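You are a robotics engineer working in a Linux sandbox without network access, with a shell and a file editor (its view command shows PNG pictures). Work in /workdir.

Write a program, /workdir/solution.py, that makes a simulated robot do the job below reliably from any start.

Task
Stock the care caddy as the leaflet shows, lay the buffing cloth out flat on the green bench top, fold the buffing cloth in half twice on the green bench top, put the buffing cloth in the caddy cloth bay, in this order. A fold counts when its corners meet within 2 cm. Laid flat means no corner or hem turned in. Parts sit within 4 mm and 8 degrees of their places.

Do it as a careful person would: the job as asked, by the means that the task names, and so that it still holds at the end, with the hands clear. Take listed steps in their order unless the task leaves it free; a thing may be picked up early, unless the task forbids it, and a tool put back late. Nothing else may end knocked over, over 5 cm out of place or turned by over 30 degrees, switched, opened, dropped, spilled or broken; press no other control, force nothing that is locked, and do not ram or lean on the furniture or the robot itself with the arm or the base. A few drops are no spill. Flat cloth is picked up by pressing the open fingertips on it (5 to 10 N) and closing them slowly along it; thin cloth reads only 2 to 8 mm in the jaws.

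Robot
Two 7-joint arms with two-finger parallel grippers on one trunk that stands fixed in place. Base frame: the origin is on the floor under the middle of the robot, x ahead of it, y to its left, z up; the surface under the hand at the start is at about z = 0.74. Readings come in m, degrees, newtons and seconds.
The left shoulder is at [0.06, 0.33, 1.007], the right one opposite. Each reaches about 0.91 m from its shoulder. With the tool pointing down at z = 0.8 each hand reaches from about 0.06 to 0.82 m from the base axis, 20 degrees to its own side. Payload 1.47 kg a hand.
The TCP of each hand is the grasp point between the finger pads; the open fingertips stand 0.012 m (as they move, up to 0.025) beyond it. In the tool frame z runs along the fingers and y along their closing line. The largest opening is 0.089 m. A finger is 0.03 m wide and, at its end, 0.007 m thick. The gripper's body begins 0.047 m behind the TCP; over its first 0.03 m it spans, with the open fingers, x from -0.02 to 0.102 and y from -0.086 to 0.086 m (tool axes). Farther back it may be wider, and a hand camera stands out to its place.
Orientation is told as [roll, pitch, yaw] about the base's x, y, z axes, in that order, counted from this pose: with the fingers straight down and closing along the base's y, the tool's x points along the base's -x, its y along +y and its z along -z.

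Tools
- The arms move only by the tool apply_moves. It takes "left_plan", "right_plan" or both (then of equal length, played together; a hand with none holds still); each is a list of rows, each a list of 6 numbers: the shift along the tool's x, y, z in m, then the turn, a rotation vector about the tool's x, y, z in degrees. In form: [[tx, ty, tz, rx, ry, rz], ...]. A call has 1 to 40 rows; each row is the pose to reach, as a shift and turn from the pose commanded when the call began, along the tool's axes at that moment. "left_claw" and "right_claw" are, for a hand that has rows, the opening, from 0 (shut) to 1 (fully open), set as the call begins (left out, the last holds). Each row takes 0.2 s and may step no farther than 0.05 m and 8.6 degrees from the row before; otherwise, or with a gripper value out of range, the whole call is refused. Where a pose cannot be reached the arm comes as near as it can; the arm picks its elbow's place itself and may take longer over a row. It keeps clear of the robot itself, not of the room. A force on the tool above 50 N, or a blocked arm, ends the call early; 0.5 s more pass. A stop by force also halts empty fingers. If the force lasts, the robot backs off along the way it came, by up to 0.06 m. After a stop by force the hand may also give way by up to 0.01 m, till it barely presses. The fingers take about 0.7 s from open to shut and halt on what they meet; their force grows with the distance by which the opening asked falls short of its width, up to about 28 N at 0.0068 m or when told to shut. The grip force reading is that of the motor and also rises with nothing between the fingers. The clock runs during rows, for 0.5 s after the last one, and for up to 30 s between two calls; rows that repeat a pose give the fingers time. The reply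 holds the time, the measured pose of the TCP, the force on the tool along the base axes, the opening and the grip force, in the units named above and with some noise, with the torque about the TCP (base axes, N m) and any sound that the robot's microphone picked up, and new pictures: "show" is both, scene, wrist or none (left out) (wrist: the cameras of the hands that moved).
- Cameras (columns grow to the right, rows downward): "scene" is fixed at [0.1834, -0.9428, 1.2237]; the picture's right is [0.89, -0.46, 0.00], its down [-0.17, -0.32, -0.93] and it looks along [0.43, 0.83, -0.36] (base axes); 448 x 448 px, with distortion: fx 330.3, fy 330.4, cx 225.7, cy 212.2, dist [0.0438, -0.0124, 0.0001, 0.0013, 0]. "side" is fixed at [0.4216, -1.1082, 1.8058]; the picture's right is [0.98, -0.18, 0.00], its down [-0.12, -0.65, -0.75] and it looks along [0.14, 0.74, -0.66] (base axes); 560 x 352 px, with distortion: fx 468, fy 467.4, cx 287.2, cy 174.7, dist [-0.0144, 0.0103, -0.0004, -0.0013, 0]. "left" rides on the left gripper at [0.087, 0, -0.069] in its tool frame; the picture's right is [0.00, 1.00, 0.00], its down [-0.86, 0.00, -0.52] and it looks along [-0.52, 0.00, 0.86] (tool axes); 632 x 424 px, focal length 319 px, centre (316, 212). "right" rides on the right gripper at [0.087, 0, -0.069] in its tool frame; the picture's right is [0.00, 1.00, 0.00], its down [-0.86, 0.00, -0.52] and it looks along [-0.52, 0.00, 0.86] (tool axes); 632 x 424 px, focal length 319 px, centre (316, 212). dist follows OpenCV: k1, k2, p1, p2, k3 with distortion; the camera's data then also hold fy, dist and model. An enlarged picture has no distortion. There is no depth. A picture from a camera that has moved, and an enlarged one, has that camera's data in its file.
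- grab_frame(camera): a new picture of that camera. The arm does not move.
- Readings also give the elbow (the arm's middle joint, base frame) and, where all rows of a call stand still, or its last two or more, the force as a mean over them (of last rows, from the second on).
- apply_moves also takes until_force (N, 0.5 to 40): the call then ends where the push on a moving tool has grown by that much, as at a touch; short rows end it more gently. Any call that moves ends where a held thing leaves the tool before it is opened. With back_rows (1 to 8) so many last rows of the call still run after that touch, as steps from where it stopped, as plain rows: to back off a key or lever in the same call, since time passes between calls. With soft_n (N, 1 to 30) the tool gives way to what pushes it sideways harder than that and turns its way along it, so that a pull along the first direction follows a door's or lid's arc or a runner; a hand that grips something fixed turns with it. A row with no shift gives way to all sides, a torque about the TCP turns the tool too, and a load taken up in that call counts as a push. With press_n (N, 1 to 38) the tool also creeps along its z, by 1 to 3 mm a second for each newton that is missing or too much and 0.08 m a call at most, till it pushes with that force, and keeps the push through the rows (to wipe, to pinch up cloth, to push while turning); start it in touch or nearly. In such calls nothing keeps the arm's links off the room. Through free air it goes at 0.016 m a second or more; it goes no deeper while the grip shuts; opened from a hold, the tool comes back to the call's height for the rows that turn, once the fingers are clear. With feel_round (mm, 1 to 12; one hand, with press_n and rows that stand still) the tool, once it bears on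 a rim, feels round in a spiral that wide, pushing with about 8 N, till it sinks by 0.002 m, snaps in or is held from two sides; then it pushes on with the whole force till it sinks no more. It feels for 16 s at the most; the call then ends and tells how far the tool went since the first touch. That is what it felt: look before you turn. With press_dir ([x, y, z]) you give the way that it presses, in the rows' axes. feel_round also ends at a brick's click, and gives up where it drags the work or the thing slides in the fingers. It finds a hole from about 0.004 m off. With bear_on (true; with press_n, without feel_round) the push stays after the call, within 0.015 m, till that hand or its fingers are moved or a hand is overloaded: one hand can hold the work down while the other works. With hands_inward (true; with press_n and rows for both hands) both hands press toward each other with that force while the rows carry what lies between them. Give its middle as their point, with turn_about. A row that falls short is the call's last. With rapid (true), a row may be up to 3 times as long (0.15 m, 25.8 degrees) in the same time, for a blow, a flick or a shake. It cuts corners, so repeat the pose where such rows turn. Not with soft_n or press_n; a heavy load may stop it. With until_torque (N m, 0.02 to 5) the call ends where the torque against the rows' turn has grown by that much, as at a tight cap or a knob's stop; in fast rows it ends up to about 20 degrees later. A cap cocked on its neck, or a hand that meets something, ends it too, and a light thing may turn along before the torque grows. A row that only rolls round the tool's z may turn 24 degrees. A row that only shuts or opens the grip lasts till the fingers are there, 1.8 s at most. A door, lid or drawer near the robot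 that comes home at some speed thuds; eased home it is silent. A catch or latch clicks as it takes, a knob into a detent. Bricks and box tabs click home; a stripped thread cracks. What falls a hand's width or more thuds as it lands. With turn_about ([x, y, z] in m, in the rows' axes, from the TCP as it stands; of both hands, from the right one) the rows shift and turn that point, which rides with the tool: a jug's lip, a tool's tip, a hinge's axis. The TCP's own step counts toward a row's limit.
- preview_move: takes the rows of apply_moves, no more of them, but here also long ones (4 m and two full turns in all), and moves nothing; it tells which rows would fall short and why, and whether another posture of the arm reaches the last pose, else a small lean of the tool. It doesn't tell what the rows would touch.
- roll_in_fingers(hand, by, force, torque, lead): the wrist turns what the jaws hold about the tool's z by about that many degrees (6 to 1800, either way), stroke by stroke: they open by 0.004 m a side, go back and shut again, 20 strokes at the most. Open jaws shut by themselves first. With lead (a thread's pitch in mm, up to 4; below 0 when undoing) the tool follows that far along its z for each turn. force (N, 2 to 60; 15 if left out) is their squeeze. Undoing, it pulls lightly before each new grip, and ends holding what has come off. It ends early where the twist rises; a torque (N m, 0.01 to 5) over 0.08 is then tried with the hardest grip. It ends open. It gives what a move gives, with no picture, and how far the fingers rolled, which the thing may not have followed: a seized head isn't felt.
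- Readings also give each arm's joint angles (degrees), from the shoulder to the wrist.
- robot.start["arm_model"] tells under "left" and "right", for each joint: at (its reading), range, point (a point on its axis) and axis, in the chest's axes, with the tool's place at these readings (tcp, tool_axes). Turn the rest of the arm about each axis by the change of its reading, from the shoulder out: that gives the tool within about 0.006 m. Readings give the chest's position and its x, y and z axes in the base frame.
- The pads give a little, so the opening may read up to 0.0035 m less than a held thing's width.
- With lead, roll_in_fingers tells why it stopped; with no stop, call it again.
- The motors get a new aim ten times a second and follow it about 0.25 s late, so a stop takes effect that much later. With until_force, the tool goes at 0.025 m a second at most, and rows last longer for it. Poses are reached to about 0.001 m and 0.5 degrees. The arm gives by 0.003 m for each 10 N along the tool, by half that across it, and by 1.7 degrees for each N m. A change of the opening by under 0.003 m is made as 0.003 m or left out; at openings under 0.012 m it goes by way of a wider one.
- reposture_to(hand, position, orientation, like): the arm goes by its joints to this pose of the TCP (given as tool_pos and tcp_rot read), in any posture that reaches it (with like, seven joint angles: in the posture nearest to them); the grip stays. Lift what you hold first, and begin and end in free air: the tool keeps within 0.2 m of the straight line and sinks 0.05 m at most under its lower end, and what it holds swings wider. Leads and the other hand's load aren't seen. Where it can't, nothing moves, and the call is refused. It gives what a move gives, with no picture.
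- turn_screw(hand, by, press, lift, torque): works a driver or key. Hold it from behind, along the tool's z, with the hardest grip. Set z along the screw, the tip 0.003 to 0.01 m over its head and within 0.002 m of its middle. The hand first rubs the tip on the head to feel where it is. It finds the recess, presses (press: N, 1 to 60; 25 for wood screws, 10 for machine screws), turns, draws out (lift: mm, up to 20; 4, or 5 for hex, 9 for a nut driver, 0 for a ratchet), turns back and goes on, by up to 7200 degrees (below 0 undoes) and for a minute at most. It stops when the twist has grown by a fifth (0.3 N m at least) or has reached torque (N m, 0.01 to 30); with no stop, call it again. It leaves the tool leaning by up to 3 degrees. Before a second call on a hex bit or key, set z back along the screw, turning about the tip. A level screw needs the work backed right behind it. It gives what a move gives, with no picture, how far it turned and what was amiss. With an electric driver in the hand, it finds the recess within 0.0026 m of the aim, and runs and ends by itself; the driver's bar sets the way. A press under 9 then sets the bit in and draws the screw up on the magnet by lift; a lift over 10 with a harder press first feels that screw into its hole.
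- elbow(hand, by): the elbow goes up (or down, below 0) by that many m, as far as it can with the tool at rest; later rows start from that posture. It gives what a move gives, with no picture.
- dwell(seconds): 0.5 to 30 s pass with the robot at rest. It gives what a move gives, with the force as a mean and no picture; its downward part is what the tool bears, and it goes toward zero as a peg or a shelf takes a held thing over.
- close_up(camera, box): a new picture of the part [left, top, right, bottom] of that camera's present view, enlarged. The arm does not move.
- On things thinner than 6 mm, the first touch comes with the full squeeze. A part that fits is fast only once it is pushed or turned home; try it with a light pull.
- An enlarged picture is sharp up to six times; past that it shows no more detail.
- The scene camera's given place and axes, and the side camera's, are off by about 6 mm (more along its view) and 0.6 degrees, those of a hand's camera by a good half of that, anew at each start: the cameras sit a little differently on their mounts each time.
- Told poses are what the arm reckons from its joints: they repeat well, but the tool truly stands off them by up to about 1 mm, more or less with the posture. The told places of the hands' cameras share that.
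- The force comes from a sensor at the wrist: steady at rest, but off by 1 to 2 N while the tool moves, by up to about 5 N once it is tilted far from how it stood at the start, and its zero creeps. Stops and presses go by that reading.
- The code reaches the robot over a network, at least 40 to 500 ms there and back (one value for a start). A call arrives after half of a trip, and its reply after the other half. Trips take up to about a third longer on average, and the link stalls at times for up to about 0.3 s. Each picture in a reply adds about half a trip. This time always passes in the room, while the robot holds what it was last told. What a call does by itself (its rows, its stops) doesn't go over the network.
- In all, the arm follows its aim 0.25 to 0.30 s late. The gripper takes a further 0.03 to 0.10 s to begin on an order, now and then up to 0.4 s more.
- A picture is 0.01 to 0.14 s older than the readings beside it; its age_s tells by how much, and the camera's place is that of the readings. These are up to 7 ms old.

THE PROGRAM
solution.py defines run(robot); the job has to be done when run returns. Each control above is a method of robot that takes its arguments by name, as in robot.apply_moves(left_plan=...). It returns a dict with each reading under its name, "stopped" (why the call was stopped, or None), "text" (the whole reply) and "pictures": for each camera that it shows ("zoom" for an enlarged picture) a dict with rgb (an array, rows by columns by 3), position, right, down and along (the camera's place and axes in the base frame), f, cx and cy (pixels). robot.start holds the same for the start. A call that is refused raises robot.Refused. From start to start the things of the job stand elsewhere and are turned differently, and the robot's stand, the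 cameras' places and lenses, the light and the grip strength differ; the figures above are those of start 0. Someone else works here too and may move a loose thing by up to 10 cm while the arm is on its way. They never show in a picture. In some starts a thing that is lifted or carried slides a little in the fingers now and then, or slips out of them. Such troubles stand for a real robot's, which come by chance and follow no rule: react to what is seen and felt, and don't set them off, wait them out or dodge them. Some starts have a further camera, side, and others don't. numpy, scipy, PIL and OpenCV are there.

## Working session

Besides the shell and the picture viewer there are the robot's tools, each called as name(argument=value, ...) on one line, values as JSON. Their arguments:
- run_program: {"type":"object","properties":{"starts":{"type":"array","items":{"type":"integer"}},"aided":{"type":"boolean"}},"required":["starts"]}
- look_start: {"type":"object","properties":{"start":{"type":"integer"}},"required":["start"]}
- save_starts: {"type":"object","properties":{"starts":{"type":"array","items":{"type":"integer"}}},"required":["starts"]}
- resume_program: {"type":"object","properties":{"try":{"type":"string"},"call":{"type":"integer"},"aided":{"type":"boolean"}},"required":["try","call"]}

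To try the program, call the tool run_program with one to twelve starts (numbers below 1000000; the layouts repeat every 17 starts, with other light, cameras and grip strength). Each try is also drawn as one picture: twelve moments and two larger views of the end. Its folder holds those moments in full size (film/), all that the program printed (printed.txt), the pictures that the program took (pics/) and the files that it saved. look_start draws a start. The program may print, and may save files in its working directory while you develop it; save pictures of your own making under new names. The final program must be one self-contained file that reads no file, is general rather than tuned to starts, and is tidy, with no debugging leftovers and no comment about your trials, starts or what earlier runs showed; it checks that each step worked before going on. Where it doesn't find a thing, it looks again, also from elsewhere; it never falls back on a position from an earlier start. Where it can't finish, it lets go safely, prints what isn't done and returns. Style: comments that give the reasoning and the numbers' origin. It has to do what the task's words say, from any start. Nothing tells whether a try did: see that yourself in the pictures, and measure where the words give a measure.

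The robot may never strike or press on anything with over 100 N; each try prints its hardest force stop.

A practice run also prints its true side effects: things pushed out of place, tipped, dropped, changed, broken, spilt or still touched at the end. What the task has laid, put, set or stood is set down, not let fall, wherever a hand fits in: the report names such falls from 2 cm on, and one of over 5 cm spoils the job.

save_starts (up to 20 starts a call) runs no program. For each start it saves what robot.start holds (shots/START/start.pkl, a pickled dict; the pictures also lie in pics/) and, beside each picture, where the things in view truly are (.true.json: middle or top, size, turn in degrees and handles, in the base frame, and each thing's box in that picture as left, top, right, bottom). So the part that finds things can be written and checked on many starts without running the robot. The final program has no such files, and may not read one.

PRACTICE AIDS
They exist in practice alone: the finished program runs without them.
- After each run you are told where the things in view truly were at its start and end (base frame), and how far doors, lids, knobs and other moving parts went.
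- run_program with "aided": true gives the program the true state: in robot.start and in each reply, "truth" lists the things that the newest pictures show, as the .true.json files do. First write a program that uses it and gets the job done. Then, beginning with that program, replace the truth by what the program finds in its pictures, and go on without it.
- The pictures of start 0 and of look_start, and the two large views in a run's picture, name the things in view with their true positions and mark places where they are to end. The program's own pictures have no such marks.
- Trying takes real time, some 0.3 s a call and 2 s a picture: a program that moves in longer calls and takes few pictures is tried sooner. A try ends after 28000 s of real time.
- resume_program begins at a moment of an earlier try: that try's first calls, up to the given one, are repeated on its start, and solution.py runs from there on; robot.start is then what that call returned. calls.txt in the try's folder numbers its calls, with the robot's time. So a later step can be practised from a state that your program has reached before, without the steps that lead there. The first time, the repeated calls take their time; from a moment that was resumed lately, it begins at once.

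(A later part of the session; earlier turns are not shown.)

```bash
cd /workdir; cat dev/e_stock.py dev/f_cloth.py
```

```text
# ---------------------------------------------------------------------------
# Stocking the caddy. The right hand does it all: only it reaches the pockets.
# ---------------------------------------------------------------------------
class Grasp:
    """A way to hold a part: the hand turned by `yaw` about the part's axis and
    tipped by `pitch` about its closing line, which leaves the pads flat on it.
    `pos` and `rot` are the hand's pose in the part's frame."""

    PLAY = 0.011        # the jaws come down this much wider than the part

    def __init__(self, part, yaw, pitch):
        shape = part.shape
        self.part, self.yaw, self.pitch = part, yaw, pitch
        self.width = 2 * (shape.radius + np.abs(heading(yaw + 90)[:2]) @ shape.core)
        self.rot = attitude(yaw, pitch, yaw + 180)
        tip = tip_length(self.width)
        if part.upright():
            # The middle of what the pads touch lies on the part's axis, and no
            # corner of a fingertip (0.016 m from its middle) comes lower than `hold`.
            behind = min(0.02, (shape.height - part.hold) / 2)
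            height = part.hold + behind * -self.rot[2, 2] + 0.016 * abs(self.rot[2, 0])
            self.pos = height * UP - (tip - behind) * self.rot[:, 2]
        else:
            # On a part that lies, the lower corner of the fingertips stops 2 mm
            # over what it lies on (a part's own x then points down).
            rise = 0.002 + 0.016 * abs(self.rot[0, 0]) - shape.radius - shape.core[0]
            self.pos = np.array([-max(rise, -0.012), 0, 0.5 * shape.height]) - tip * self.rot[:, 2]
        self.origin = None      # at the moment it was taken: a picture, the hand's pose and the part's

    def hand_at(self, foot, axes):
        return foot + axes @ self.pos, axes @ self.rot

    def part_at(self, pos, rot):
        axes = rot @ self.rot.T
        return pos - axes @ self.pos, axes

    def correct(self, hand, part):
        """Take these poses of the hand and of the part for the grasp."""
        self.pos, self.rot = (hand[0] - part[0]) @ part[1], part[1].T @ hand[1]

    def points(self):
        """The part's surface in the tool's frame."""
        mesh = self.part.shape.mesh[:, ::4]
        mesh = np.concatenate([mesh] + [mesh[:-1] + s * np.diff(mesh, axis=0) for s in (0.25, 0.5, 0.75)])
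        return (mesh.reshape(-1, 3) - self.pos) @ self.rot


class Stocker:
    ENOUGH = 0.012      # more clearance than this is no better

    def __init__(self, bench):
        self.bench, self.rig = bench, bench.rig

    def stock(self):
        """Fill the pockets in the leaflet's order. A part that slips, or that
        someone moves, is looked for and taken afresh."""
        for part in self.bench.parts:
            for _ in range(10):
                if not part.seated:
                    self.stow(part)
            if not part.seated:
                raise Failed(f"the {part.name} is not in its pocket")

    def stow(self, part):
        """One try at a part."""
        if part.pose is None:
            self.bench.hunt(part)
        grasp = self.plan(part)
        if not self.pick(grasp):
            return
        if not (self.insert(grasp) if part.upright() else self.stand_up(grasp)):
            self.put_back(grasp)
            self.bench.hunt(part, self.rig.pose("right")[0])
        # A part may also have dropped into its pocket.
        if part.upright() and np.linalg.norm((part.pose[0] - part.seat(self.bench.caddy)[0])[:2]) < 0.03:
            self.check_seat(part)

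    # -- choosing how to hold and turn --------------------------------------------
    def choose(self, part, options, opening):
        """Of (key, hand pose) options, the key of the one that is clearest of
        the neighbours and, that given, the least turn away; None if none fits."""
        points, now, rated = hand_points(opening), self.rig.pose("right")[1], []
        for key, pose in options:
            room = min(self.bench.clearance(points, [pose], part), self.ENOUGH)
            rated.append((room - 0.0006 * np.linalg.norm(rotvec(now.T @ pose[1])), room, key, pose))
        for _, room, key, (pos, rot) in sorted(rated, key=lambda r: -r[0]):
            if room > 0.0015 and self.rig.fits("right", [(pos, rot), (pos + 0.04 * UP, rot)]):
                return key
        return None

    def goal(self, grasp):
        """Where the part is to go, as a pose: into its pocket, turned in any way
        that fits; a fallen part is first stood on a free spot of the bench."""
        part, caddy = grasp.part, self.bench.caddy
        if part.upright():
            foot, axes = part.seat(caddy)
            poses = [(foot, axes @ turn(UP, a)) for a in np.radians(np.arange(0, 360, 10 if part.round else 180))]
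        else:
            spots = self.bench.free_spots(part)
            poses = [(foot, turn(UP, a)) for foot in spots for a in np.radians(np.arange(0, 360, 20))]
        return self.choose(part, [(pose, grasp.hand_at(*pose)) for pose in poses], grasp.width + 0.007)

    def plan(self, part):
        """A grasp that fits both where the part is and where it is to go."""
        if part.upright():
            yaws = range(0, 360, 10 if part.round else 90)
            choices = [[(yaw, pitch) for yaw in yaws for pitch in {size, -size}] for size in (0, 12, 24, 36)]
        else:
            # Half of the quarter turn is taken before it, half after.
            choices = [[(0, size), (180, -size)] for size in (55, 65, 45, 75, 90)]
        for choice in choices:
            grasps = [Grasp(part, *angles) for angles in choice]
            for width in sorted({round(g.width, 4) for g in grasps}):
                options = [(g, g.hand_at(*part.pose)) for g in grasps if round(g.width, 4) == width]
                for _ in range(2):
                    grasp = self.choose(part, options, width + Grasp.PLAY)
                    if grasp is not None and self.goal(grasp) is not None:
                        return grasp
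                    options = [option for option in options if option[0] is not grasp]
        raise Failed(f"the hand cannot get at the {part.name}")

    # -- picking ----------------------------------------------------------------
    def over(self, pose, height=HOVER):
        pose = at(pose[0], max(height, pose[0][2] + 0.03)), pose[1]
        return self.bench.leant("right", *pose) or pose

    def pick(self, grasp):
        """Take the part. False if it is not where it was, or the way is not clear any more."""
        bench, rig, part = self.bench, self.rig, grasp.part
        opening, before = grasp.width + Grasp.PLAY, part.pose
        bench.travel("right", self.over(grasp.hand_at(*before)), grip=opening, hold=1)
        if part not in bench.note_parts(hand_view(rig, "right"), [p for p in bench.parts if not p.seated]):
            bench.hunt(part)
            return False
        if part.pose[1][:, 0] @ before[1][:, 0] < -0.7:      # the eraser looks alike from both ends
            part.pose = part.pose[0], turn(UP, np.pi) @ part.pose[1]
        pos, rot = grasp.hand_at(*part.pose)
        if (np.linalg.norm(part.pose[0] - before[0]) > 0.012 or np.abs(part.pose[1] - before[1]).max() > 0.3
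                or bench.clearance(hand_points(opening), [(pos, rot)], part) < 0.0012):
            return False
        # Quickly to just over the part, then slowly enough to stop at a touch.
        top = max(body[:, 2].max() for body in part.shape.bodies(*part.pose))
        above = at(pos, top + tip_length(opening) + 0.012), rot
        rig.play({"right": [self.over((pos, rot), rig.pose("right")[0][2]), above]})
        stopped = rig.go("right", pos, rot, step=0.01, until_force=5)["stopped"]
        view = hand_view(rig, "right")
        pose, agreed = part.refine(view, view.free, part.pose, 0.005)
        self.debug0(locals())
        if not stopped and agreed > 0.3 and np.linalg.norm(pose[0] - part.pose[0]) < 0.003:
            rig.grip("right", 0.0)
            if abs(rig.opening("right") - grasp.width + 0.0015) < 0.004:
                self.note_grasp(grasp, (pose[0] + part.pose[0]) / 2)
                return True
            rig.grip("right", opening)
        rig.go("right", *above)
        return False

    def note_grasp(self, grasp, foot):
        """Record how the part sits in the jaws, which have drawn it to their middle."""
        part, (pos, rot) = grasp.part, self.rig.pose("right")
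        closing, axes = at(rot[:, 1], 0), part.pose[1]
        if not (part.round and part.upright()):
            axes = turn(UP, np.radians(bearing(closing) - bearing(axes @ grasp.rot[:, 1]))) @ axes
        foot = foot + closing * ((pos - foot) @ closing)
        # The pocket will be judged by the camera, so the middle is taken as that sees it.
        view = hand_view(self.rig, "right")
        shift = part.shape.fit(view, lambda v: (foot + v[0] * closing, axes), [0.0], view.free, prior=300)[0]
        part.pose = foot + np.clip(shift[0], -0.001, 0.001) * closing, axes
        grasp.correct((pos, rot), part.pose)
        grasp.origin = view, (pos, rot), part.pose
        self.dy = shift[0]

    def holds(self, grasp, view):
        """Whether the part is still held well enough; the grasp is brought up to date.
        The camera rides with the hand, so unless the part has slid or turned between
        the pads, its edges and print are on the same pixels as when it was taken."""
        rig, shape = self.rig, grasp.part.shape
        if abs(rig.opening("right") - grasp.width + 0.0015) > 0.004:
            return False
        first, (pos, rot), (foot, axes) = grasp.origin
        pivot = pos + (tip_length(grasp.width) - 0.012) * rot[:, 2]
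        points, normals = foot + shape.surface[0] @ axes.T, shape.surface[1] @ axes.T
        points = points[(((first.pos - points) * normals).sum(1) > 0)
                        & (first.sample(first.free, first.project(points)) > 0.99)]
        before, after = first.sample(first.edges(), first.project(points)), view.edges()
        before = unit(before - before.mean())

        def moved(values):
            tipped = turn(rot[:, 1], values[1])
            return tipped, pivot - tipped @ (pivot + values[0] * axes[:, 2])

        def score(rows):
            pixels = first.project(np.array([points @ r.T + p for r, p in map(moved, rows)], np.float32))
            seen = view.sample(after, pixels)
            seen -= seen.mean(1, keepdims=True)
            return seen @ before / np.maximum(np.linalg.norm(seen, axis=1), 1e-6)

        trials = level_grid((-0.003, -0.2), (0.016, 0.2), (0.001, 0.02), 0).reshape(-1, 3)[:, :2]
        values, match = climb(score, trials[np.argmax(score(trials))], (0.0005, 0.01))
        still = score(np.zeros((1, 2)))[0]
        self.debug(locals())
        if match < still + 0.1:
            values = np.zeros(2)
        if match < 0.4 or values[0] > 0.014 or abs(values[1]) > 0.19:
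            return False
        tipped, shift = moved(values)
        grasp.correct((pos, rot), (tipped @ foot + shift, tipped @ axes))
        return True

    # -- carrying and putting down ------------------------------------------------
    def carry(self, grasp, goal):
        """Take the part to that pose, as low as the other things allow: it falls less if it slips."""
        bench, rig = self.bench, self.rig
        start, end = rig.pose("right"), grasp.hand_at(*goal)
        points = np.vstack([hand_points(grasp.width, 0.016), grasp.points()])
        needed = min(0.8 * bench.clearance(points, [end], grasp.part), self.ENOUGH)
        for raised in np.arange(0.006, 0.15, 0.012):
            path = [bench.leant("right", at(start[0], max(start[0][2], end[0][2] + raised)), start[1]),
                    bench.leant("right", end[0] + raised * UP, end[1]), end]
            lifted = None if None in path else rig.way({"right": path[:1]}, lenient=True)[1]
            spins = lifted and rig.way({"right": path[1:]}, lifted, lenient=True)[0]
            print("     carry",round(raised,3),[p is None for p in path],spins) if spins is None else 0
            if spins is not None:
                rows = rig.rows({"right": path[0]}, {"right": path[1:2]}, 0.008, 4.0, spins)["right"]
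                if bench.clearance(points, rows, grasp.part) >= min(needed, 0.8 * bench.clearance(points, path[:1], grasp.part)):
                    return not (rig.go("right", *path[0], step=0.02)["stopped"]
                                or rig.play({"right": path[1:]}, step=0.03, hold=1)["stopped"])
        return False

    def insert(self, grasp):
        """Carry the part to its pocket and lower it in. False if it is still in the hand, or lost."""
        bench, rig, part = self.bench, self.rig, grasp.part
        goal = self.goal(grasp)
        if goal is None or not self.carry(grasp, (at(goal[0], Caddy.TOP + 0.016), goal[1])):
            print('     no carry',goal is None)
            return False
        # Pocket and part are seen by one camera from the same distance, so its errors and the arm's drop out.
        view = hand_view(rig, "right")
        if not self.holds(grasp, view):
            return False
        part.pose = grasp.part_at(*rig.pose("right"))
        if not bench.recheck_caddy(view):
            return False
        seat, axes = part.seat(bench.caddy)[0], goal[1]
        if not part.round:
            axes = bench.caddy.axes() @ turn(UP, np.pi * (axes[:, 0] @ bench.caddy.axes()[:, 0] < 0))
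        # The hand wanders by about 0.5 mm, so a part that catches on the rim gets a second
        # try at the same place, and then at places round it, as far apart as the pocket's play.
        misses = [np.zeros(3)] * 2 + [0.0015 * heading(a) for a in (0, 180, 60, 240, 120, 300)]
        for miss in misses + [0.003 * heading(a) for a in range(0, 360, 45)]:
            above, down = (grasp.hand_at(at(seat + miss, z), axes) for z in (Caddy.TOP + 0.003, seat[2] - 0.003))
            rig.play({"right": [(at(rig.pose("right")[0], max(above[0][2], rig.pose("right")[0][2])), above[1]),
                                above]}, step=0.02)
            rig.go("right", *down, step=0.005, until_force=5)
            self.debug2(locals())
            if rig.opening("right") < grasp.width - 0.006:
                return False
            # On the rim the rounded foot sinks by 4 mm at most.
            if grasp.part_at(*rig.pose("right"))[0][2] < Caddy.TOP - 0.008:
                self.release(grasp, grasp.width + 0.007)
                part.pose = seat, axes
                return True
        return False

    def stand_up(self, grasp):
        """Turn a fallen part upright in the air and stand it on the bench."""
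        rig, part = self.rig, grasp.part
        goal = self.goal(grasp)
        if goal is None:
            return False
        end = grasp.hand_at(*goal)
        high = HOVER + 0.06
        path = [(at(rig.pose("right")[0], high), rig.pose("right")[1]), (at(end[0], high), end[1]),
                (end[0] + 0.02 * UP, end[1])]
        lifted = rig.way({"right": path[:1]})[1]
        if lifted is None or rig.way({"right": path[1:]}, lifted)[0] is None:
            return False
        if rig.go("right", *path[0], step=0.025)["stopped"] or rig.play({"right": path[1:]}, step=0.025)["stopped"]:
            return False
        rig.go("right", end[0] - 0.005 * UP, end[1], step=0.005, until_force=4)
        self.release(grasp, grasp.width + 0.014)
        part.pose = goal
        return True

    def release(self, grasp, opening):
        """Open, and draw the hand straight up off the part."""
        self.rig.grip("right", opening)
        pos, rot = self.rig.pose("right")
        self.rig.play({"right": [(pos + 0.04 * UP, rot), self.over((pos, rot), HOVER + 0.015)]}, hold=1)

    def put_back(self, grasp):
        """Set whatever is still in the jaws down where the part came from. It
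        may hang far lower than it was taken, so the hand feels its way down."""
        rig = self.rig
        if rig.opening("right") > 0.005:
            (pos, rot), origin = rig.pose("right"), grasp.origin[1]
            if np.linalg.norm((pos - origin[0])[:2]) > 0.005:
                high = HOVER + 0.07
                rig.go("right", *self.over((pos, rot), high), step=0.025)
                rig.play({"right": [self.over(origin, high), (origin[0] + 0.06 * UP, origin[1])]}, step=0.025)
            rig.go("right", *origin, step=0.01, until_force=4)
        self.release(grasp, grasp.width + Grasp.PLAY)
        grasp.part.pose = None

    def check_seat(self, part):
        """Look whether the part stands in its pocket; if not, find where it is."""
        bench, rig = self.bench, self.rig
        for yaw in (None, 200, 100, 290):
            part.pose, part.seated = part.seat(bench.caddy), True
            if yaw is not None:
                bench.travel("right", self.over((part.pose[0], attitude(yaw)), HOVER + 0.015), hold=1)
            view = hand_view(rig, "right")
            bench.recheck_caddy(view)
            if bench.shows_seated(view, part):
                return
        part.seated = False
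        bench.hunt(part)


# ---------------------------------------------------------------------------
# The cloth as seen from above
# ---------------------------------------------------------------------------
SIDE = 0.294        # the cloth is a square of this side (measured in pictures)


def cross2(a, b):
    return a[..., 0] * b[..., 1] - a[..., 1] * b[..., 0]


class Tip:
    """A point that sticks out of the outline. `inward` halves its angle, and
    `merit` is near 1 for one of the cloth's own corners that lies flat and alone."""

    def __init__(self, point, inward, angle, merit):
        self.point, self.inward, self.angle, self.merit = point, inward, angle, merit


class Outline:
    """The cloth's outline on the level z: `points` run round it 1 mm apart, counter-clockwise."""

    CELL = 0.001

    def __init__(self, view, pixels, mask, z):
        self.view, self.pixels, self.z = view, pixels, z
        self.sight = cv2.erode(mask, np.ones((5, 5)), borderValue=0)
        rim = max(cv2.findContours(pixels, cv2.RETR_EXTERNAL, cv2.CHAIN_APPROX_NONE)[0], key=len)[:, 0]
        self.whole = view.sample(self.sight, rim).min() > 0.5
        points = ndimage.gaussian_filter1d(view.onto(rim, z)[:, :2], 1.0, axis=0, mode="wrap")
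        self.area = cross2(points, np.roll(points, -1, 0)).sum() / 2
        points, self.area = points[::1 if self.area > 0 else -1], abs(self.area)
        closed = np.vstack([points, points[:1]])
        run = np.r_[0, np.cumsum(np.linalg.norm(np.diff(closed, axis=0), axis=1))]
        steps = np.arange(0, run[-1], self.CELL)
        self.points = np.stack([np.interp(steps, run, closed[:, i]) for i in (0, 1)], 1)
        self.middle = at((self.points.min(0) + self.points.max(0)) / 2, z)
        moments = cv2.moments(self.points.astype(np.float32) * 1000)
        self.centre = np.array([moments["m10"] / moments["m00"] / 1000, moments["m01"] / moments["m00"] / 1000, z])

    @staticmethod
    def paint(view, mask, wood):
        """The cloth's pixels, or None. Its rounded edges shine pale, so the orange is grown by a little
        into whatever is redder than green. The caddy's `wood` has the same hue, but not half the colour."""
        red, green, blue = cv2.split(view.smooth)
        orange = (view.hue > 14) & (view.hue < 40) & (view.saturation > 0.52) & (mask > 0.5)
        pure = orange & (view.saturation > 0.8) & (red - blue > 0.9)
        if not pure.any():
            return None
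        orange &= ~wood | ((view.saturation > 0.7) & (red - blue > 0.55 * np.median((red - blue)[pure])))
        orange = cv2.morphologyEx(orange.astype(np.uint8), cv2.MORPH_OPEN, np.ones((3, 3)))
        reach = 2 * int(view.f / 110) + 1
        pixels = orange | (cv2.dilate(orange, np.ones((reach, reach))) & (red > 1.1 * green) & (mask > 0.5) & ~wood)
        count, labels, stats, _ = cv2.connectedComponentsWithStats(pixels)
        if count < 2 or stats[1:, cv2.CC_STAT_AREA].max() < (view.f / 15) ** 2:
            return None
        return ndimage.binary_fill_holes(labels == 1 + np.argmax(stats[1:, cv2.CC_STAT_AREA])).astype(np.uint8)

    def covers(self, points):
        return self.view.sample(self.pixels.astype(np.float32), self.view.project(points))

    def bite(self, point, closing, opening):
        """The place nearest to the point where fingers that close along that heading
        stand wholly on the cloth (they are 7 mm thick and 30 mm wide); or None."""
        along, across = (opening / 2 + 0.011) * heading(closing), heading(closing + 90)
        probes = np.array([a * along + b * across for a, b in
                           ((1, 0.005), (1, -0.005), (-1, 0.005), (-1, -0.005), (0, 0.015), (0, -0.015))])
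        places = at(point, self.z) + level_grid((-0.07, -0.07), (0.07, 0.07), 0.0015, 0).reshape(-1, 3)
        places = places[self.covers(places[:, None] + probes).min(1) > 0.5]
        return places[np.argmin(np.linalg.norm(places - point, axis=1))] if len(places) else None

    def creased(self, point, radius=0.018):
        """The share of the cloth round this point that is a hem or crease lying over other cloth. There
        the brightness changes by over 3 % in a millimetre; on smooth cloth by half that at most."""
        patch = self.view.project(point + level_grid((-radius,) * 2, (radius,) * 2, 0.0005, 0))
        bright = cv2.GaussianBlur(self.view.sample(self.view.log, patch)[..., :2].mean(2), (0, 0), 1.4)
        inner = cv2.erode(self.view.sample(self.pixels, patch), cv2.getStructuringElement(cv2.MORPH_ELLIPSE, (13, 13)))
        return ((np.hypot(*np.gradient(bright)) > 0.015) * inner).sum() / max(inner.sum(), 400)

    def tips(self):
        """Every bulge of the outline. An own corner has straight hems that meet sharply at a
        right angle, and no crease close by; where a fold ends, the outline is rounded."""
        points, count = self.points, len(self.points)
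        back, ahead = np.roll(points, 9, 0) - points, np.roll(points, -9, 0) - points
        angles = np.degrees(np.arctan2(cross2(ahead, back), (ahead * back).sum(1))) % 360
        sharpest = (angles == ndimage.minimum_filter1d(angles, 17, mode="wrap")) & (angles < 152)
        tips = []
        clear = self.view.sample(self.sight, self.view.project(np.c_[points, np.full(count, self.z)])) > 0.99
        for i in np.flatnonzero(sharpest & ndimage.minimum_filter1d(clear, 21, mode="wrap")):
            ways, feet, bends = [], [], []
            for sense in (1, -1):
                hem = points[(i + sense * np.arange(3, 20)) % count]
                _, spread, axes = np.linalg.svd(hem - hem.mean(0))
                ways.append(axes[0] * np.sign(axes[0] @ (hem[-1] - hem[0])))
                feet.append(hem.mean(0))
                bends.append(spread[1] / np.sqrt(len(hem)))
            angle = np.degrees(np.arctan2(cross2(*ways), ways[0] @ ways[1])) % 360
            inward = at(turn(UP, np.radians(angle / 2))[:2, :2] @ ways[0], 0)
            meet = feet[0] + ways[0] * cross2(feet[1] - feet[0], ways[1]) / max(cross2(*ways), 0.2)
            blunt = np.linalg.norm(points - meet, axis=1).min()
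            creased = self.creased(at(points[i], self.z) + 0.018 * inward)
            merit = np.exp(-((angle - 90) / 25) ** 2 - (max(blunt - 0.0012, 0) / 0.0015) ** 2
                           - (max(bends) / 0.0008) ** 2 - (creased / 0.15) ** 2)
            tip = Tip(at(meet if blunt < 0.003 else points[i], self.z), inward, angle, merit)
            tip.info = blunt, max(bends), creased
            tips.append(tip)
        return tips

    def quadrangle(self):
        """The four corners of the quadrangle that follows the outline best, in its
        order, and how far from it the outline strays at most."""
        hull = cv2.convexHull(self.points.astype(np.float32))
        corners = cv2.boxPoints(cv2.minAreaRect(hull)).astype(float)
        corners = corners[::1 if cross2(corners[1] - corners[0], corners[2] - corners[1]) > 0 else -1]
        for _ in range(3):
            ways = np.array([unit(b - a) for a, b in zip(corners, np.roll(corners, -1, 0))])
            nearest = np.argmin(np.abs(cross2(ways, self.points[:, None] - corners)), 1)
            if np.bincount(nearest, minlength=4).min() < 20:
                return np.c_[corners, np.full(4, self.z)], 1.0
            lines = [cv2.fitLine(self.points[nearest == k].astype(np.float32) * 1000, cv2.DIST_HUBER, 0, 0.01, 0.01)[:, 0]
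                     for k in range(4)]
            corners = np.array([a[2:] + a[:2] * cross2(b[2:] - a[2:], b[:2]) / cross2(a[:2], b[:2])
                                for a, b in zip(np.roll(lines, 1, 0), lines)], float) / 1000
        ways = np.array([unit(b - a) for a, b in zip(corners, np.roll(corners, -1, 0))])
        stray = np.abs(cross2(ways, self.points[:, None] - corners)).min(1).max()
        missing = np.linalg.norm(self.points[:, None] - corners, axis=2).min(0).max()
        return np.c_[corners, np.full(4, self.z)], max(stray, missing)
```

```bash
cd /workdir; cat dev/g_cloth.py
```

```text
# ---------------------------------------------------------------------------
# Handling the cloth
# ---------------------------------------------------------------------------
def fingertips(point, rot):
    """The hand's pose with its nearly shut fingertips at that point."""
    return point - tip_length(0.01) * rot[:, 2] + 0.014 * abs(rot[2, 0]) * UP, rot


class Cloth:
    """Lays the cloth flat, folds it and puts it away, with a look at it between any two moves.

    Every move ends with the cloth trailing behind the hands. What trails comes to lie straight,
    and the part in the jaws never has to turn over, which would leave a hem turned in."""

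    BITE = 0.045        # the fingers are set down this far apart: a shorter span will not buckle
    PRESS = 7.0         # N, of the 5 to 10 that the task gives
    LAYER = 0.0026      # what the jaws read on a pleat, for each layer in it

    def __init__(self, bench):
        self.bench, self.rig = bench, bench.rig
        # The cloth's place is between the caddy and the wall, so far back
        # that it stays on the bench if it slips from the fingers.
        caddy = bench.caddy
        self.right = max(caddy.point((s * Caddy.HALF[0], Caddy.HALF[1]), 0)[1] for s in (1, -1))
        self.front = bench.front if bench.front is not None else caddy.pose[0] - 0.25
        self.near = max(self.front + 0.04, 0.32)
        self.middle = np.array([self.near + SIDE / 2, self.right + 0.025 + SIDE / 2, BENCH])
        self.spot = self.middle + (0.06, 0.05, 0)      # where to look for it first
        self.holding = []       # the hands that have it
        self.spent = []         # pairs of points by which it was last laid, or could not be taken
        self.folds = None       # how often it has been folded since it lay flat; None if it is in disorder

    # -- seeing -------------------------------------------------------------------
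    def viewpoint(self, spot):
        """A pose of the right hand whose camera has the spot half a metre below it and
        12 degrees above its axis, which is the middle of what the fingers leave free."""
        options = itertools.product((0, 0.08, 0.16, 0.24), (20, 30, 40, 10), (0.52, 0.45), (180, 205))
        for aside, lean, height, yaw in sorted(options, key=lambda o: np.hypot(o[0], 0.008 * (o[1] - 20)) - o[2]):
            rot = attitude(yaw, lean, yaw + 180)
            eye = at(spot, BENCH + height) + height * np.tan(np.radians(lean - 19)) * heading(yaw) - (0, aside, 0)
            pose = eye - rot @ CAMERA_AT, rot
            if self.rig.fits("right", [pose]):
                return pose
        raise Failed("the right hand cannot get its camera over the cloth")

    def outline(self, view, z):
        pos, rot = self.rig.pose("left")
        hand = [pos + box_points(box, 0.05) @ rot.T for box in hand_boxes(self.rig.opening("left"))]
        mask = view.without(hand, base=self.bench.mask(view))
        pixels = Outline.paint(view, mask, view.without([self.bench.caddy.corners()], base=np.ones_like(mask)) == 0)
        return None if pixels is None else Outline(view, pixels, mask, z)

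    def look(self):
        """The cloth's outline, from above and enlarged."""
        bench, rig = self.bench, self.rig
        bench.park("left")
        z = BENCH + (0.002, 0.004, 0.008)[self.folds or 0]      # the height of its edges
        for spot in (self.spot, self.middle, self.middle + (0.1, 0.15, 0), self.middle + (0, -0.25, 0)):
            for last in (False, False, True):
                bench.travel("right", self.viewpoint(spot), grip=FULL_OPENING, hold=1)
                view = hand_view(rig, "right")
                outline = self.outline(view, z)
                if outline is None:
                    break
                if outline.whole or last or np.linalg.norm((outline.middle - spot)[:2]) < 0.02:
                    self.spot = outline.middle
                    rows, columns = np.nonzero(outline.pixels)
                    box = np.clip([columns.min() - 14, rows.min() - 14, columns.max() + 14, rows.max() + 14],
                                  0, view.rgb.shape[1::-1] * 2)
                    view = hand_view(rig, "right", rig.call("close_up", camera="right", box=box.tolist()))
                    return self.outline(view, z) or outline
                spot = outline.middle
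        raise Failed("the cloth is not to be seen")

    @staticmethod
    def neat(outline, folds):
        """Whether this is the outline of the cloth lying flat (0), or in half once or twice. A hem
        turned in makes a side short. Corners 0.02 m apart make a side of the fold 0.01 m long."""
        corners, stray = outline.quadrangle()
        sides = np.linalg.norm(corners - np.roll(corners, 1, 0), axis=1)
        sizes = SIDE * np.array([(1, 1, 1, 1), (1, 0.5, 1, 0.5), (0.5, 0.5, 0.5, 0.5)][folds])
        off = min(np.abs(sides - np.roll(sizes, shift)).max() for shift in (0, 1))
        skew = abs(np.linalg.norm(corners[0] - corners[2]) - np.linalg.norm(corners[1] - corners[3]))
        return outline.whole and stray < 0.011 and off < 0.01 and skew < 0.02

    # -- planning the hands' moves ----------------------------------------------------
    def reach(self, hand, point, yaw, partner=None):
        """The pose with the fingertips at the point, leant as little as the arm's reach allows. Low down
        both fingertips have to be level, so it leans only about the closing line. With the other hand close
        by at the heading `partner`, the wrist leans away from it. None if out of reach."""
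        rig, outward = self.rig, at(point - self.rig.chain[hand].shoulder, 0)
        toward = bearing(outward) + 180 * (np.linalg.norm(outward) < 0.45) if partner is None else partner
        if point[2] < BENCH + 0.04:
            toward = yaw + 180 * (abs(wrap(toward - yaw)) > 90)
        for lean in (0, 10, 20, 30, 40)[partner is not None:]:
            pose = fingertips(point, attitude(yaw, lean, toward))
            q = rig.chain[hand].posture(*pose, rig.SWIVELS[hand][0])
            if q is not None and rig.slack({hand: q}, [hand]) > 0.04:
                return pose
        return None

    def routes(self, hand, points, closing, turned=0.0, partner=None):
        """Paths on which a hand comes down on the first point, to pinch along the heading `closing`,
        and then goes through the other points, turned by so many degrees. Its camera may face either way."""
        routes = []
        for yaw in sorted((closing + 90, closing - 90), key=lambda y: abs(wrap(y - 205))):
            poses = []
            for i, point in enumerate([at(points[0], HOVER - 0.04)] + points):
                if not poses or poses[-1] is not None:
                    by = turned * np.clip((i - 1) / 2, 0, 1)
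                    poses.append(self.reach(hand, point, yaw + by, None if partner is None else partner + by))
            if poses[-1] is not None and points[0][0] > self.front + 0.01 and self.clear(poses):
                routes.append(poses)
        return sorted(routes, key=lambda poses: round(poses[1][1][2, 2], 1))       # the more upright first

    def clear(self, poses):
        return self.bench.clearance(hand_points(self.BITE, 0.02), [(pos + 0.004 * UP, rot) for pos, rot in poses]) > 0.002

    def plan(self, routes):
        """Of each hand's routes, the first that go together, and the joint angles to begin them with."""
        for order in sorted(itertools.product(*(range(len(r)) for r in routes.values())), key=sum):
            paths = {hand: routes[hand][i] for hand, i in zip(routes, order)}
            joints = self.rig.rehearse(paths)
            if joints is not None:
                return paths, joints
        return None

    # -- making them ------------------------------------------------------------------
    def press_on(self, paths, joints, bite=BITE, press=PRESS):
        """Set the open fingertips on the cloth, at the paths' second poses."""
        bench, rig = self.bench, self.rig
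        hands = [hand for hand in HANDS[::-1] if hand in paths]

        def bring(order):
            for hand in order:
                bench.travel(hand, paths[hand][0], grip=bite)
                rig.swing_elbow(hand, joints[hand])

        try:
            bring(hands)
        except Failed:      # the hand that came first is in the other's way
            bench.park("right")
            bring(hands[::-1])
        for height, options in ((0.02, {"step": 0.03}), (0.003, {"step": 0.005, "until_force": 4})):
            rig.play({hand: [(paths[hand][1][0] + height * UP, paths[hand][1][1])] for hand in hands}, **options)
        self.holding = hands
        rig.grip(hands, bite, rows=4, press_n=press)

    def shut(self, layers=1, press=PRESS):
        """Pinch up the cloth. False, with the cloth smoothed down again, if a hand has fewer layers
        than that, or only the bare hem, which would slip out."""
        self.rig.grip(self.holding, 0.0, rows=5, press_n=press)
        self.debug("shut", self.holding)
        if self.held(layers):
            return True
        self.let_go(press_n=3)
        return False

    def held(self, layers=1):
        return all(self.rig.opening(hand) > (layers - 0.3) * self.LAYER for hand in self.holding)

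    def carry(self, paths, step=0.02):
        """Move the hands that hold the cloth. Where it slips from one, they go on all the same:
        every path ends with the cloth on the bench, well back from the edge."""
        for _ in range(3):
            if not self.rig.prepare(paths):
                raise Failed("the arms have no clear way with the cloth")
            stopped = self.rig.play(paths, step=step)["stopped"]
            self.debug("carried", list(paths))
            if not stopped:
                return
            if self.held():
                break
            paths = {hand: path[-2:] for hand, path in paths.items()}
        raise Failed("an arm was stopped with the cloth")

    def let_go(self, shifts=None, opening=BITE, **options):
        """Open the hands, shifting each by its vector meanwhile, and lift them off."""
        rig, hands = self.rig, self.holding
        self.debug("laid", hands)
        poses = {hand: rig.pose(hand) for hand in hands}
        if options:
            rig.grip(hands, 0.0, rows=3, **options)
            poses = {hand: rig.pose(hand) for hand in hands}
        rig.play({hand: [(pos + (shifts[hand] if shifts else 0), rot)] for hand, (pos, rot) in poses.items()},
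                 step=0.008, grip=opening, hold=1, **options)
        self.holding = []
        self.debug("open", hands)
        rig.play({hand: [(rig.pose(hand)[0] + 0.05 * UP, rig.pose(hand)[1])] for hand in hands}, step=0.02)

    def set_down(self):
        """After a move that broke off: lower what the hands still hold, and let it go."""
        rig = self.rig
        for hand in self.holding:
            pos, rot = rig.pose(hand)
            floor = max(self.bench.caddy.height(pos), BENCH) + 0.04
            path = {hand: [fingertips(at((max(pos[0], self.near + 0.03), pos[1]), floor), rot)]}
            if path[hand][0][0][2] < pos[2] and rig.prepare(path):
                rig.play(path, step=0.02)
        if self.holding:
            self.let_go()

    def fingertip(self, hand):
        pos, rot = self.rig.pose(hand)
        return pos + tip_length(0.01) * rot[:, 2]

    # -- laying it out flat -----------------------------------------------------------
    def pairs(self, outline):
        """Pairs of tips, one for the left hand and one for the right, the most promising first. Best are two
        own corners a side apart. Else two far apart do: hung between them, the cloth opens and shows more corners."""
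        rated, openness = [], min(outline.area / SIDE ** 2, 0.95)
        for a, b in itertools.permutations(outline.tips(), 2):
            way, length = unit(b.point - a.point), np.linalg.norm(b.point - a.point)
            if way[1] > 0.15 or length < 0.16:
                continue
            angles = np.degrees(np.arccos(np.clip([a.inward @ way, -b.inward @ way], -1, 1)))
            angles *= np.sign(cross2(way, np.array([a.inward, b.inward]))) * np.sign(cross2(way, outline.centre - a.point))
            hem = np.exp(-(max(abs(length - SIDE + 0.012) - 0.015, 0) / 0.03) ** 2 - (((angles - 45) / 40) ** 2).sum())
            rating = (0.1 + a.merit) * (0.1 + b.merit) * (hem + 0.2 * (1 - openness) * min(length / SIDE, 1) ** 3)
            rated.append((rating * 0.25 ** self.tries(a, b) * (1 - 0.3 * way[1]), a, b))
        return [(a, b) for _, a, b in sorted(rated, key=lambda r: -r[0])]

    def tries(self, a, b):
        return sum(max(np.linalg.norm(a.point - p), np.linalg.norm(b.point - q)) < 0.06 for p, q in self.spent)

    def lay_points(self, left, right, body):
        """Where the fingertips go that pinch at these points: side by side they lift the cloth, whose `body` is
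        at that point, till it hangs free, and trail it forward or back into its place, the same way up as it was."""
        way = -np.sign(cross2(right - left, body - left)) or 1.0
        end = np.array([self.middle[0] + way * (SIDE / 2 - 0.015), self.right + 0.066, BENCH + 0.005])
        start = at((max(end[0] - way * SIDE, self.near), end[1]), BENCH + SIDE + 0.005)
        stages = [start, at(end - (way * 0.05, 0, 0), BENCH + 0.025), end]
        # The pleats take up cloth from between the hands, so these draw together by as much.
        span = np.array([0, np.linalg.norm(right - left) - 0.016, 0])
        shift = start + span / 2 - (left + right) / 2
        return {hand: [point, at(point + 0.25 * shift + (0.5 - side) * 0.016 * unit(left - right), BENCH + 0.12)]
                + [stage + side * span for stage in stages] + [end + side * span + (0, (side - 0.5) * 0.04, 0)]
                for hand, point, side in (("left", left, 1), ("right", right, 0))}

    def lay_out(self, outline):
        """Take the cloth in both hands, draw it taut and lay it down. False if no pair of tips is in reach."""
        for a, b in self.pairs(outline)[:12]:
            line = bearing(b.point - a.point)
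            # Jaws that close along the hem leave it flat; if need be they turn toward the tip's middle, or across.
            for turns in ((0, 0), (0, 45), (45, 45), (0, 90), (90, 90)):
                closings = [line + np.copysign(by, wrap(bearing(t.inward) - line, 180)) for t, by in zip((a, b), turns)]
                left, right = (outline.bite(t.point, c, self.BITE) for t, c in zip((a, b), closings))
                if left is None or right is None:
                    continue
                points = self.lay_points(at(left, BENCH), at(right, BENCH), outline.centre)
                close = np.linalg.norm(right - left) < 0.215      # upright, the wrists need that much
                plan = self.plan({hand: self.routes(hand, points[hand], closing, wrap(-90 - line),
                                                    partner if close and by == 90 else None)
                                  for hand, closing, by, partner in zip(HANDS, closings, turns, (line, line + 180))})
                if plan is not None:
                    self.debug("chose", [], a.point, b.point, (a.merit, b.merit), np.array(turns) / 1e3)
                    self.spent.append((a.point, b.point))
                    self.press_on(*plan)
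                    if self.shut():
                        self.stretch_and_lay(plan[0])
                    return True
        return False

    def stretch_and_lay(self, paths):
        """Lift the cloth; the left hand draws it taut, as far as the wall lets it; then both lay it down."""
        rig, (pos, rot) = self.rig, paths["left"][3]

        def widened(by):
            return {"left": [(p + (0, by, 0), r) for p, r in paths["left"][3:]], "right": paths["right"][3:]}

        self.carry({hand: path[2:4] for hand, path in paths.items()}, step=0.03)
        most = min(1.3 * SIDE - (pos[1] - paths["right"][3][0][1]), 0.2)
        most = next((by for by in np.arange(most, 0, -0.02) if rig.rehearse(widened(by))), 0.0)
        if most and self.held() and rig.prepare({"left": widened(most)["left"][:1]}):
            rig.go("left", pos + (0, most, 0), rot, step=0.005, until_force=2.0)
        self.debug("stretched", HANDS)
        # Eased by 4 mm, the hem lands straight but not under strain.
        paths = widened(max(rig.pose("left")[0][1] - pos[1] - 0.004, 0))
        self.carry({hand: path[:-1] for hand, path in paths.items()}, step=0.03)
        self.spot, self.spent = self.middle, [[self.fingertip(hand) for hand in HANDS]]
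        # Pressing on it as they open and part, the fingers iron out their pleats.
        self.let_go({hand: at(path[-1][0] - path[-2][0], 0) for hand, path in paths.items()}, press_n=3)

    def trail(self, outline, points, press=PRESS):
        """With one hand, lift the cloth near one of these points and trail it across its place."""
        self.bench.park("right")
        ends = [self.middle + (-0.03, side * 0.13, 0) for side in (-1, 1)]
        for place, closing in itertools.product(points, (90, 0, 45, 135)):
            point = outline.bite(place, closing, self.BITE)
            for hand, (start, end) in zip(HANDS, (ends, ends[::-1])) if point is not None else ():
                point[2] = self.bench.caddy.height(point)
                stages = [point, at(point, BENCH + 0.2), at(start, BENCH + 0.33), at(end, BENCH + 0.008)]
                plan = self.plan({hand: self.routes(hand, stages, closing, wrap(90 - closing, 180))})
                if plan is not None:
                    self.debug("trail", [], point)
                    self.press_on(*plan, press=press)
                    if self.shut(press=press):
                        self.carry({hand: plan[0][hand][2:]}, step=0.03)
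                        self.let_go()
                        self.spot, self.spent = self.middle, []
                    return
        raise Failed("no hand can get at the cloth")

    # -- folding ----------------------------------------------------------------------
    @staticmethod
    def hang_points(point, aside, target, way):
        """Where the fingertips go that have pinched a fold at the point: up, till both halves hang free, and
        along `way` till these lie round the target. The hand is `aside` of the fold's middle, and has 0.02 m in its jaws."""
        end = target + aside + way * (SIDE / 4 - 0.02)
        start = end - way * (SIDE / 2 + 0.01)
        return [point, at(point, BENCH + 0.12), at(start, max(target[2] + SIDE / 2 + 0.008, BENCH + SIDE / 2 + 0.01)),
                end - 0.04 * way + 0.028 * UP, end + 0.01 * UP]

    def lay_fold(self, paths, way, target):
        self.carry({hand: path[2:] for hand, path in paths.items()})
        self.spot = target
        # Going on a little as they open, the fingers tip the fold over forward.
        self.let_go({hand: 0.012 * way for hand in paths}, opening=0.032)

    def first_fold(self, outline):
        """Both hands pinch up the cloth's middle line at its ends, so that the hems fall together."""
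        target = np.array([self.near + 0.1, self.middle[1], BENCH])
        corners = outline.quadrangle()[0]
        middles = (corners + np.roll(corners, 1, 0)) / 2
        lines = sorted((sorted(middles[i::2], key=lambda p: -p[1]) for i in (0, 1)), key=lambda l: l[1][1] - l[0][1])
        for (left, right), way in itertools.product(lines, (heading(180), heading(0))):
            along = unit(left - right)
            half = np.linalg.norm(left - right) / 2 - 0.016
            plan = self.plan({hand: self.routes(hand, self.hang_points(at((left + right) / 2 + side * half * along, BENCH),
                                                                       side * (half - 0.002) * heading(90), target, way),
                                                bearing(along) + 90, wrap(90 - bearing(along)))
                              for hand, side in zip(HANDS, (1, -1))})
            if plan is not None:
                self.press_on(*plan)
                if self.shut():
                    self.folds = 1
                    self.lay_fold(plan[0], way, target)
                return
        raise Failed("the hands cannot get at the cloth's middle line")

    def second_fold(self, outline):
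        """Doubled, it is stiff enough for one hand, which pinches up both layers in the middle."""
        self.bench.park("right")
        target = np.array([self.near + 0.1, self.right + 0.15, BENCH])
        corners = outline.quadrangle()[0]
        along = unit(max((corners[i + 1] - corners[i] + corners[i - 2] - corners[i - 1] for i in (0, 1)), key=np.linalg.norm))
        for way, hand in itertools.product((heading(90), heading(-90)), HANDS):
            along *= np.sign(along @ way) or 1
            # The half that comes to lie on top has 6 mm farther to go round the fold.
            point = at(corners.mean(0) - 0.003 * along, BENCH)
            plan = self.plan({hand: self.routes(hand, self.hang_points(point, 0, target, way),
                                                bearing(along), wrap(bearing(way) - bearing(along)))})
            if plan is not None:
                self.press_on(*plan, bite=0.05)
                if self.shut(layers=2):
                    self.folds, self.spine = 2, way
                    self.lay_fold(plan[0], way, target)
                return
        raise Failed("no hand can get at the folded cloth's middle")

    def put_away(self, outline):
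        """Take the folded cloth by its last fold, which holds all four layers together, and trail it into the bay.
        A pinch from above would get the top layer only, so one finger stands beside it and scoops it up."""
        bench, rig, bite = self.bench, self.rig, 0.04
        bench.park("right")
        corners = outline.quadrangle()[0]
        middles = (corners + np.roll(corners, 1, 0)) / 2
        i = np.argmax(middles @ self.spine)
        out = unit(np.cross(corners[i] - corners[i - 1], UP))
        point = at(middles[i] + (0.006 - bite / 2) * out, BENCH)
        target = bench.caddy.point(Caddy.BAY, Caddy.BAY_FLOOR)
        ways = np.degrees(bench.caddy.pose[2]) + np.arange(0, 360, 90)
        for way, hand in itertools.product(sorted(ways, key=lambda w: abs(wrap(w - bearing(out)))), HANDS[::-1]):
            points = self.hang_points(point, 0, target, heading(way))
            points[1:2] = [at(point - 0.06 * out, BENCH + 0.13), at(points[2], Caddy.RIM + SIDE / 2 + 0.015)]
            plan = self.plan({hand: self.routes(hand, points, bearing(out), wrap(way - bearing(out)))})
            if plan is not None:
                self.press_on(*plan, bite=bite, press=5)
                # The hand follows the outer finger, so that the inner one stays put and drags no layer along.
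                for opening in (0.028, 0.016, 0.0):
                    pos, rot = rig.pose(hand)
                    rig.go(hand, pos - 0.006 * out, rot, grip=opening, hold=1, press_n=5)
                if self.shut(layers=2, press=5):
                    self.spine = heading(way)
                    self.lay_fold(plan[0], self.spine, target)
                return
        raise Failed("no hand can take the folded cloth to the bay")

    def in_bay(self, outline):
        caddy = self.bench.caddy
        local = (np.c_[outline.points, np.zeros(len(outline.points))] - caddy.point(Caddy.BAY, 0)) @ turn(UP, caddy.pose[2])
        return np.abs(local).max() < Caddy.BAY_HALF + 0.002

    # -- the whole of it ----------------------------------------------------------------
    def stow(self):
        """Each look decides the next move. A fold that came out untidy is opened and laid flat again."""
        lays = 0
        for _ in range(self.variant("rounds", 40)):
            try:
                outline = self.look()
                spoilt = self.folds is not None and not self.neat(outline, self.folds)
                if self.folds is None or spoilt:
                    self.folds = 0 if self.neat(outline, 0) else None
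                self.debug("sides", [], outline)
                if self.folds == 2 and self.in_bay(outline):
                    return
                if self.folds is not None:
                    lays = 0
                    (self.first_fold, self.second_fold, self.put_away)[self.folds](outline)
                elif spoilt or lays == 8:
                    # A light pinch takes the top layer alone, and the rest falls open.
                    lays = 0
                    self.trail(outline, [outline.centre], press=3)
                else:
                    lays += 1
                    if not self.lay_out(outline):
                        tips = sorted(outline.tips(), key=lambda t: -np.linalg.norm(t.point - outline.centre) - 0.05 * t.merit)
                        self.trail(outline, [tip.point for tip in tips] + [outline.centre])
            except Failed as trouble:
                print(f"With the cloth: {trouble}.")
                self.set_down()
        raise Failed("the cloth is not folded and in its bay")
```

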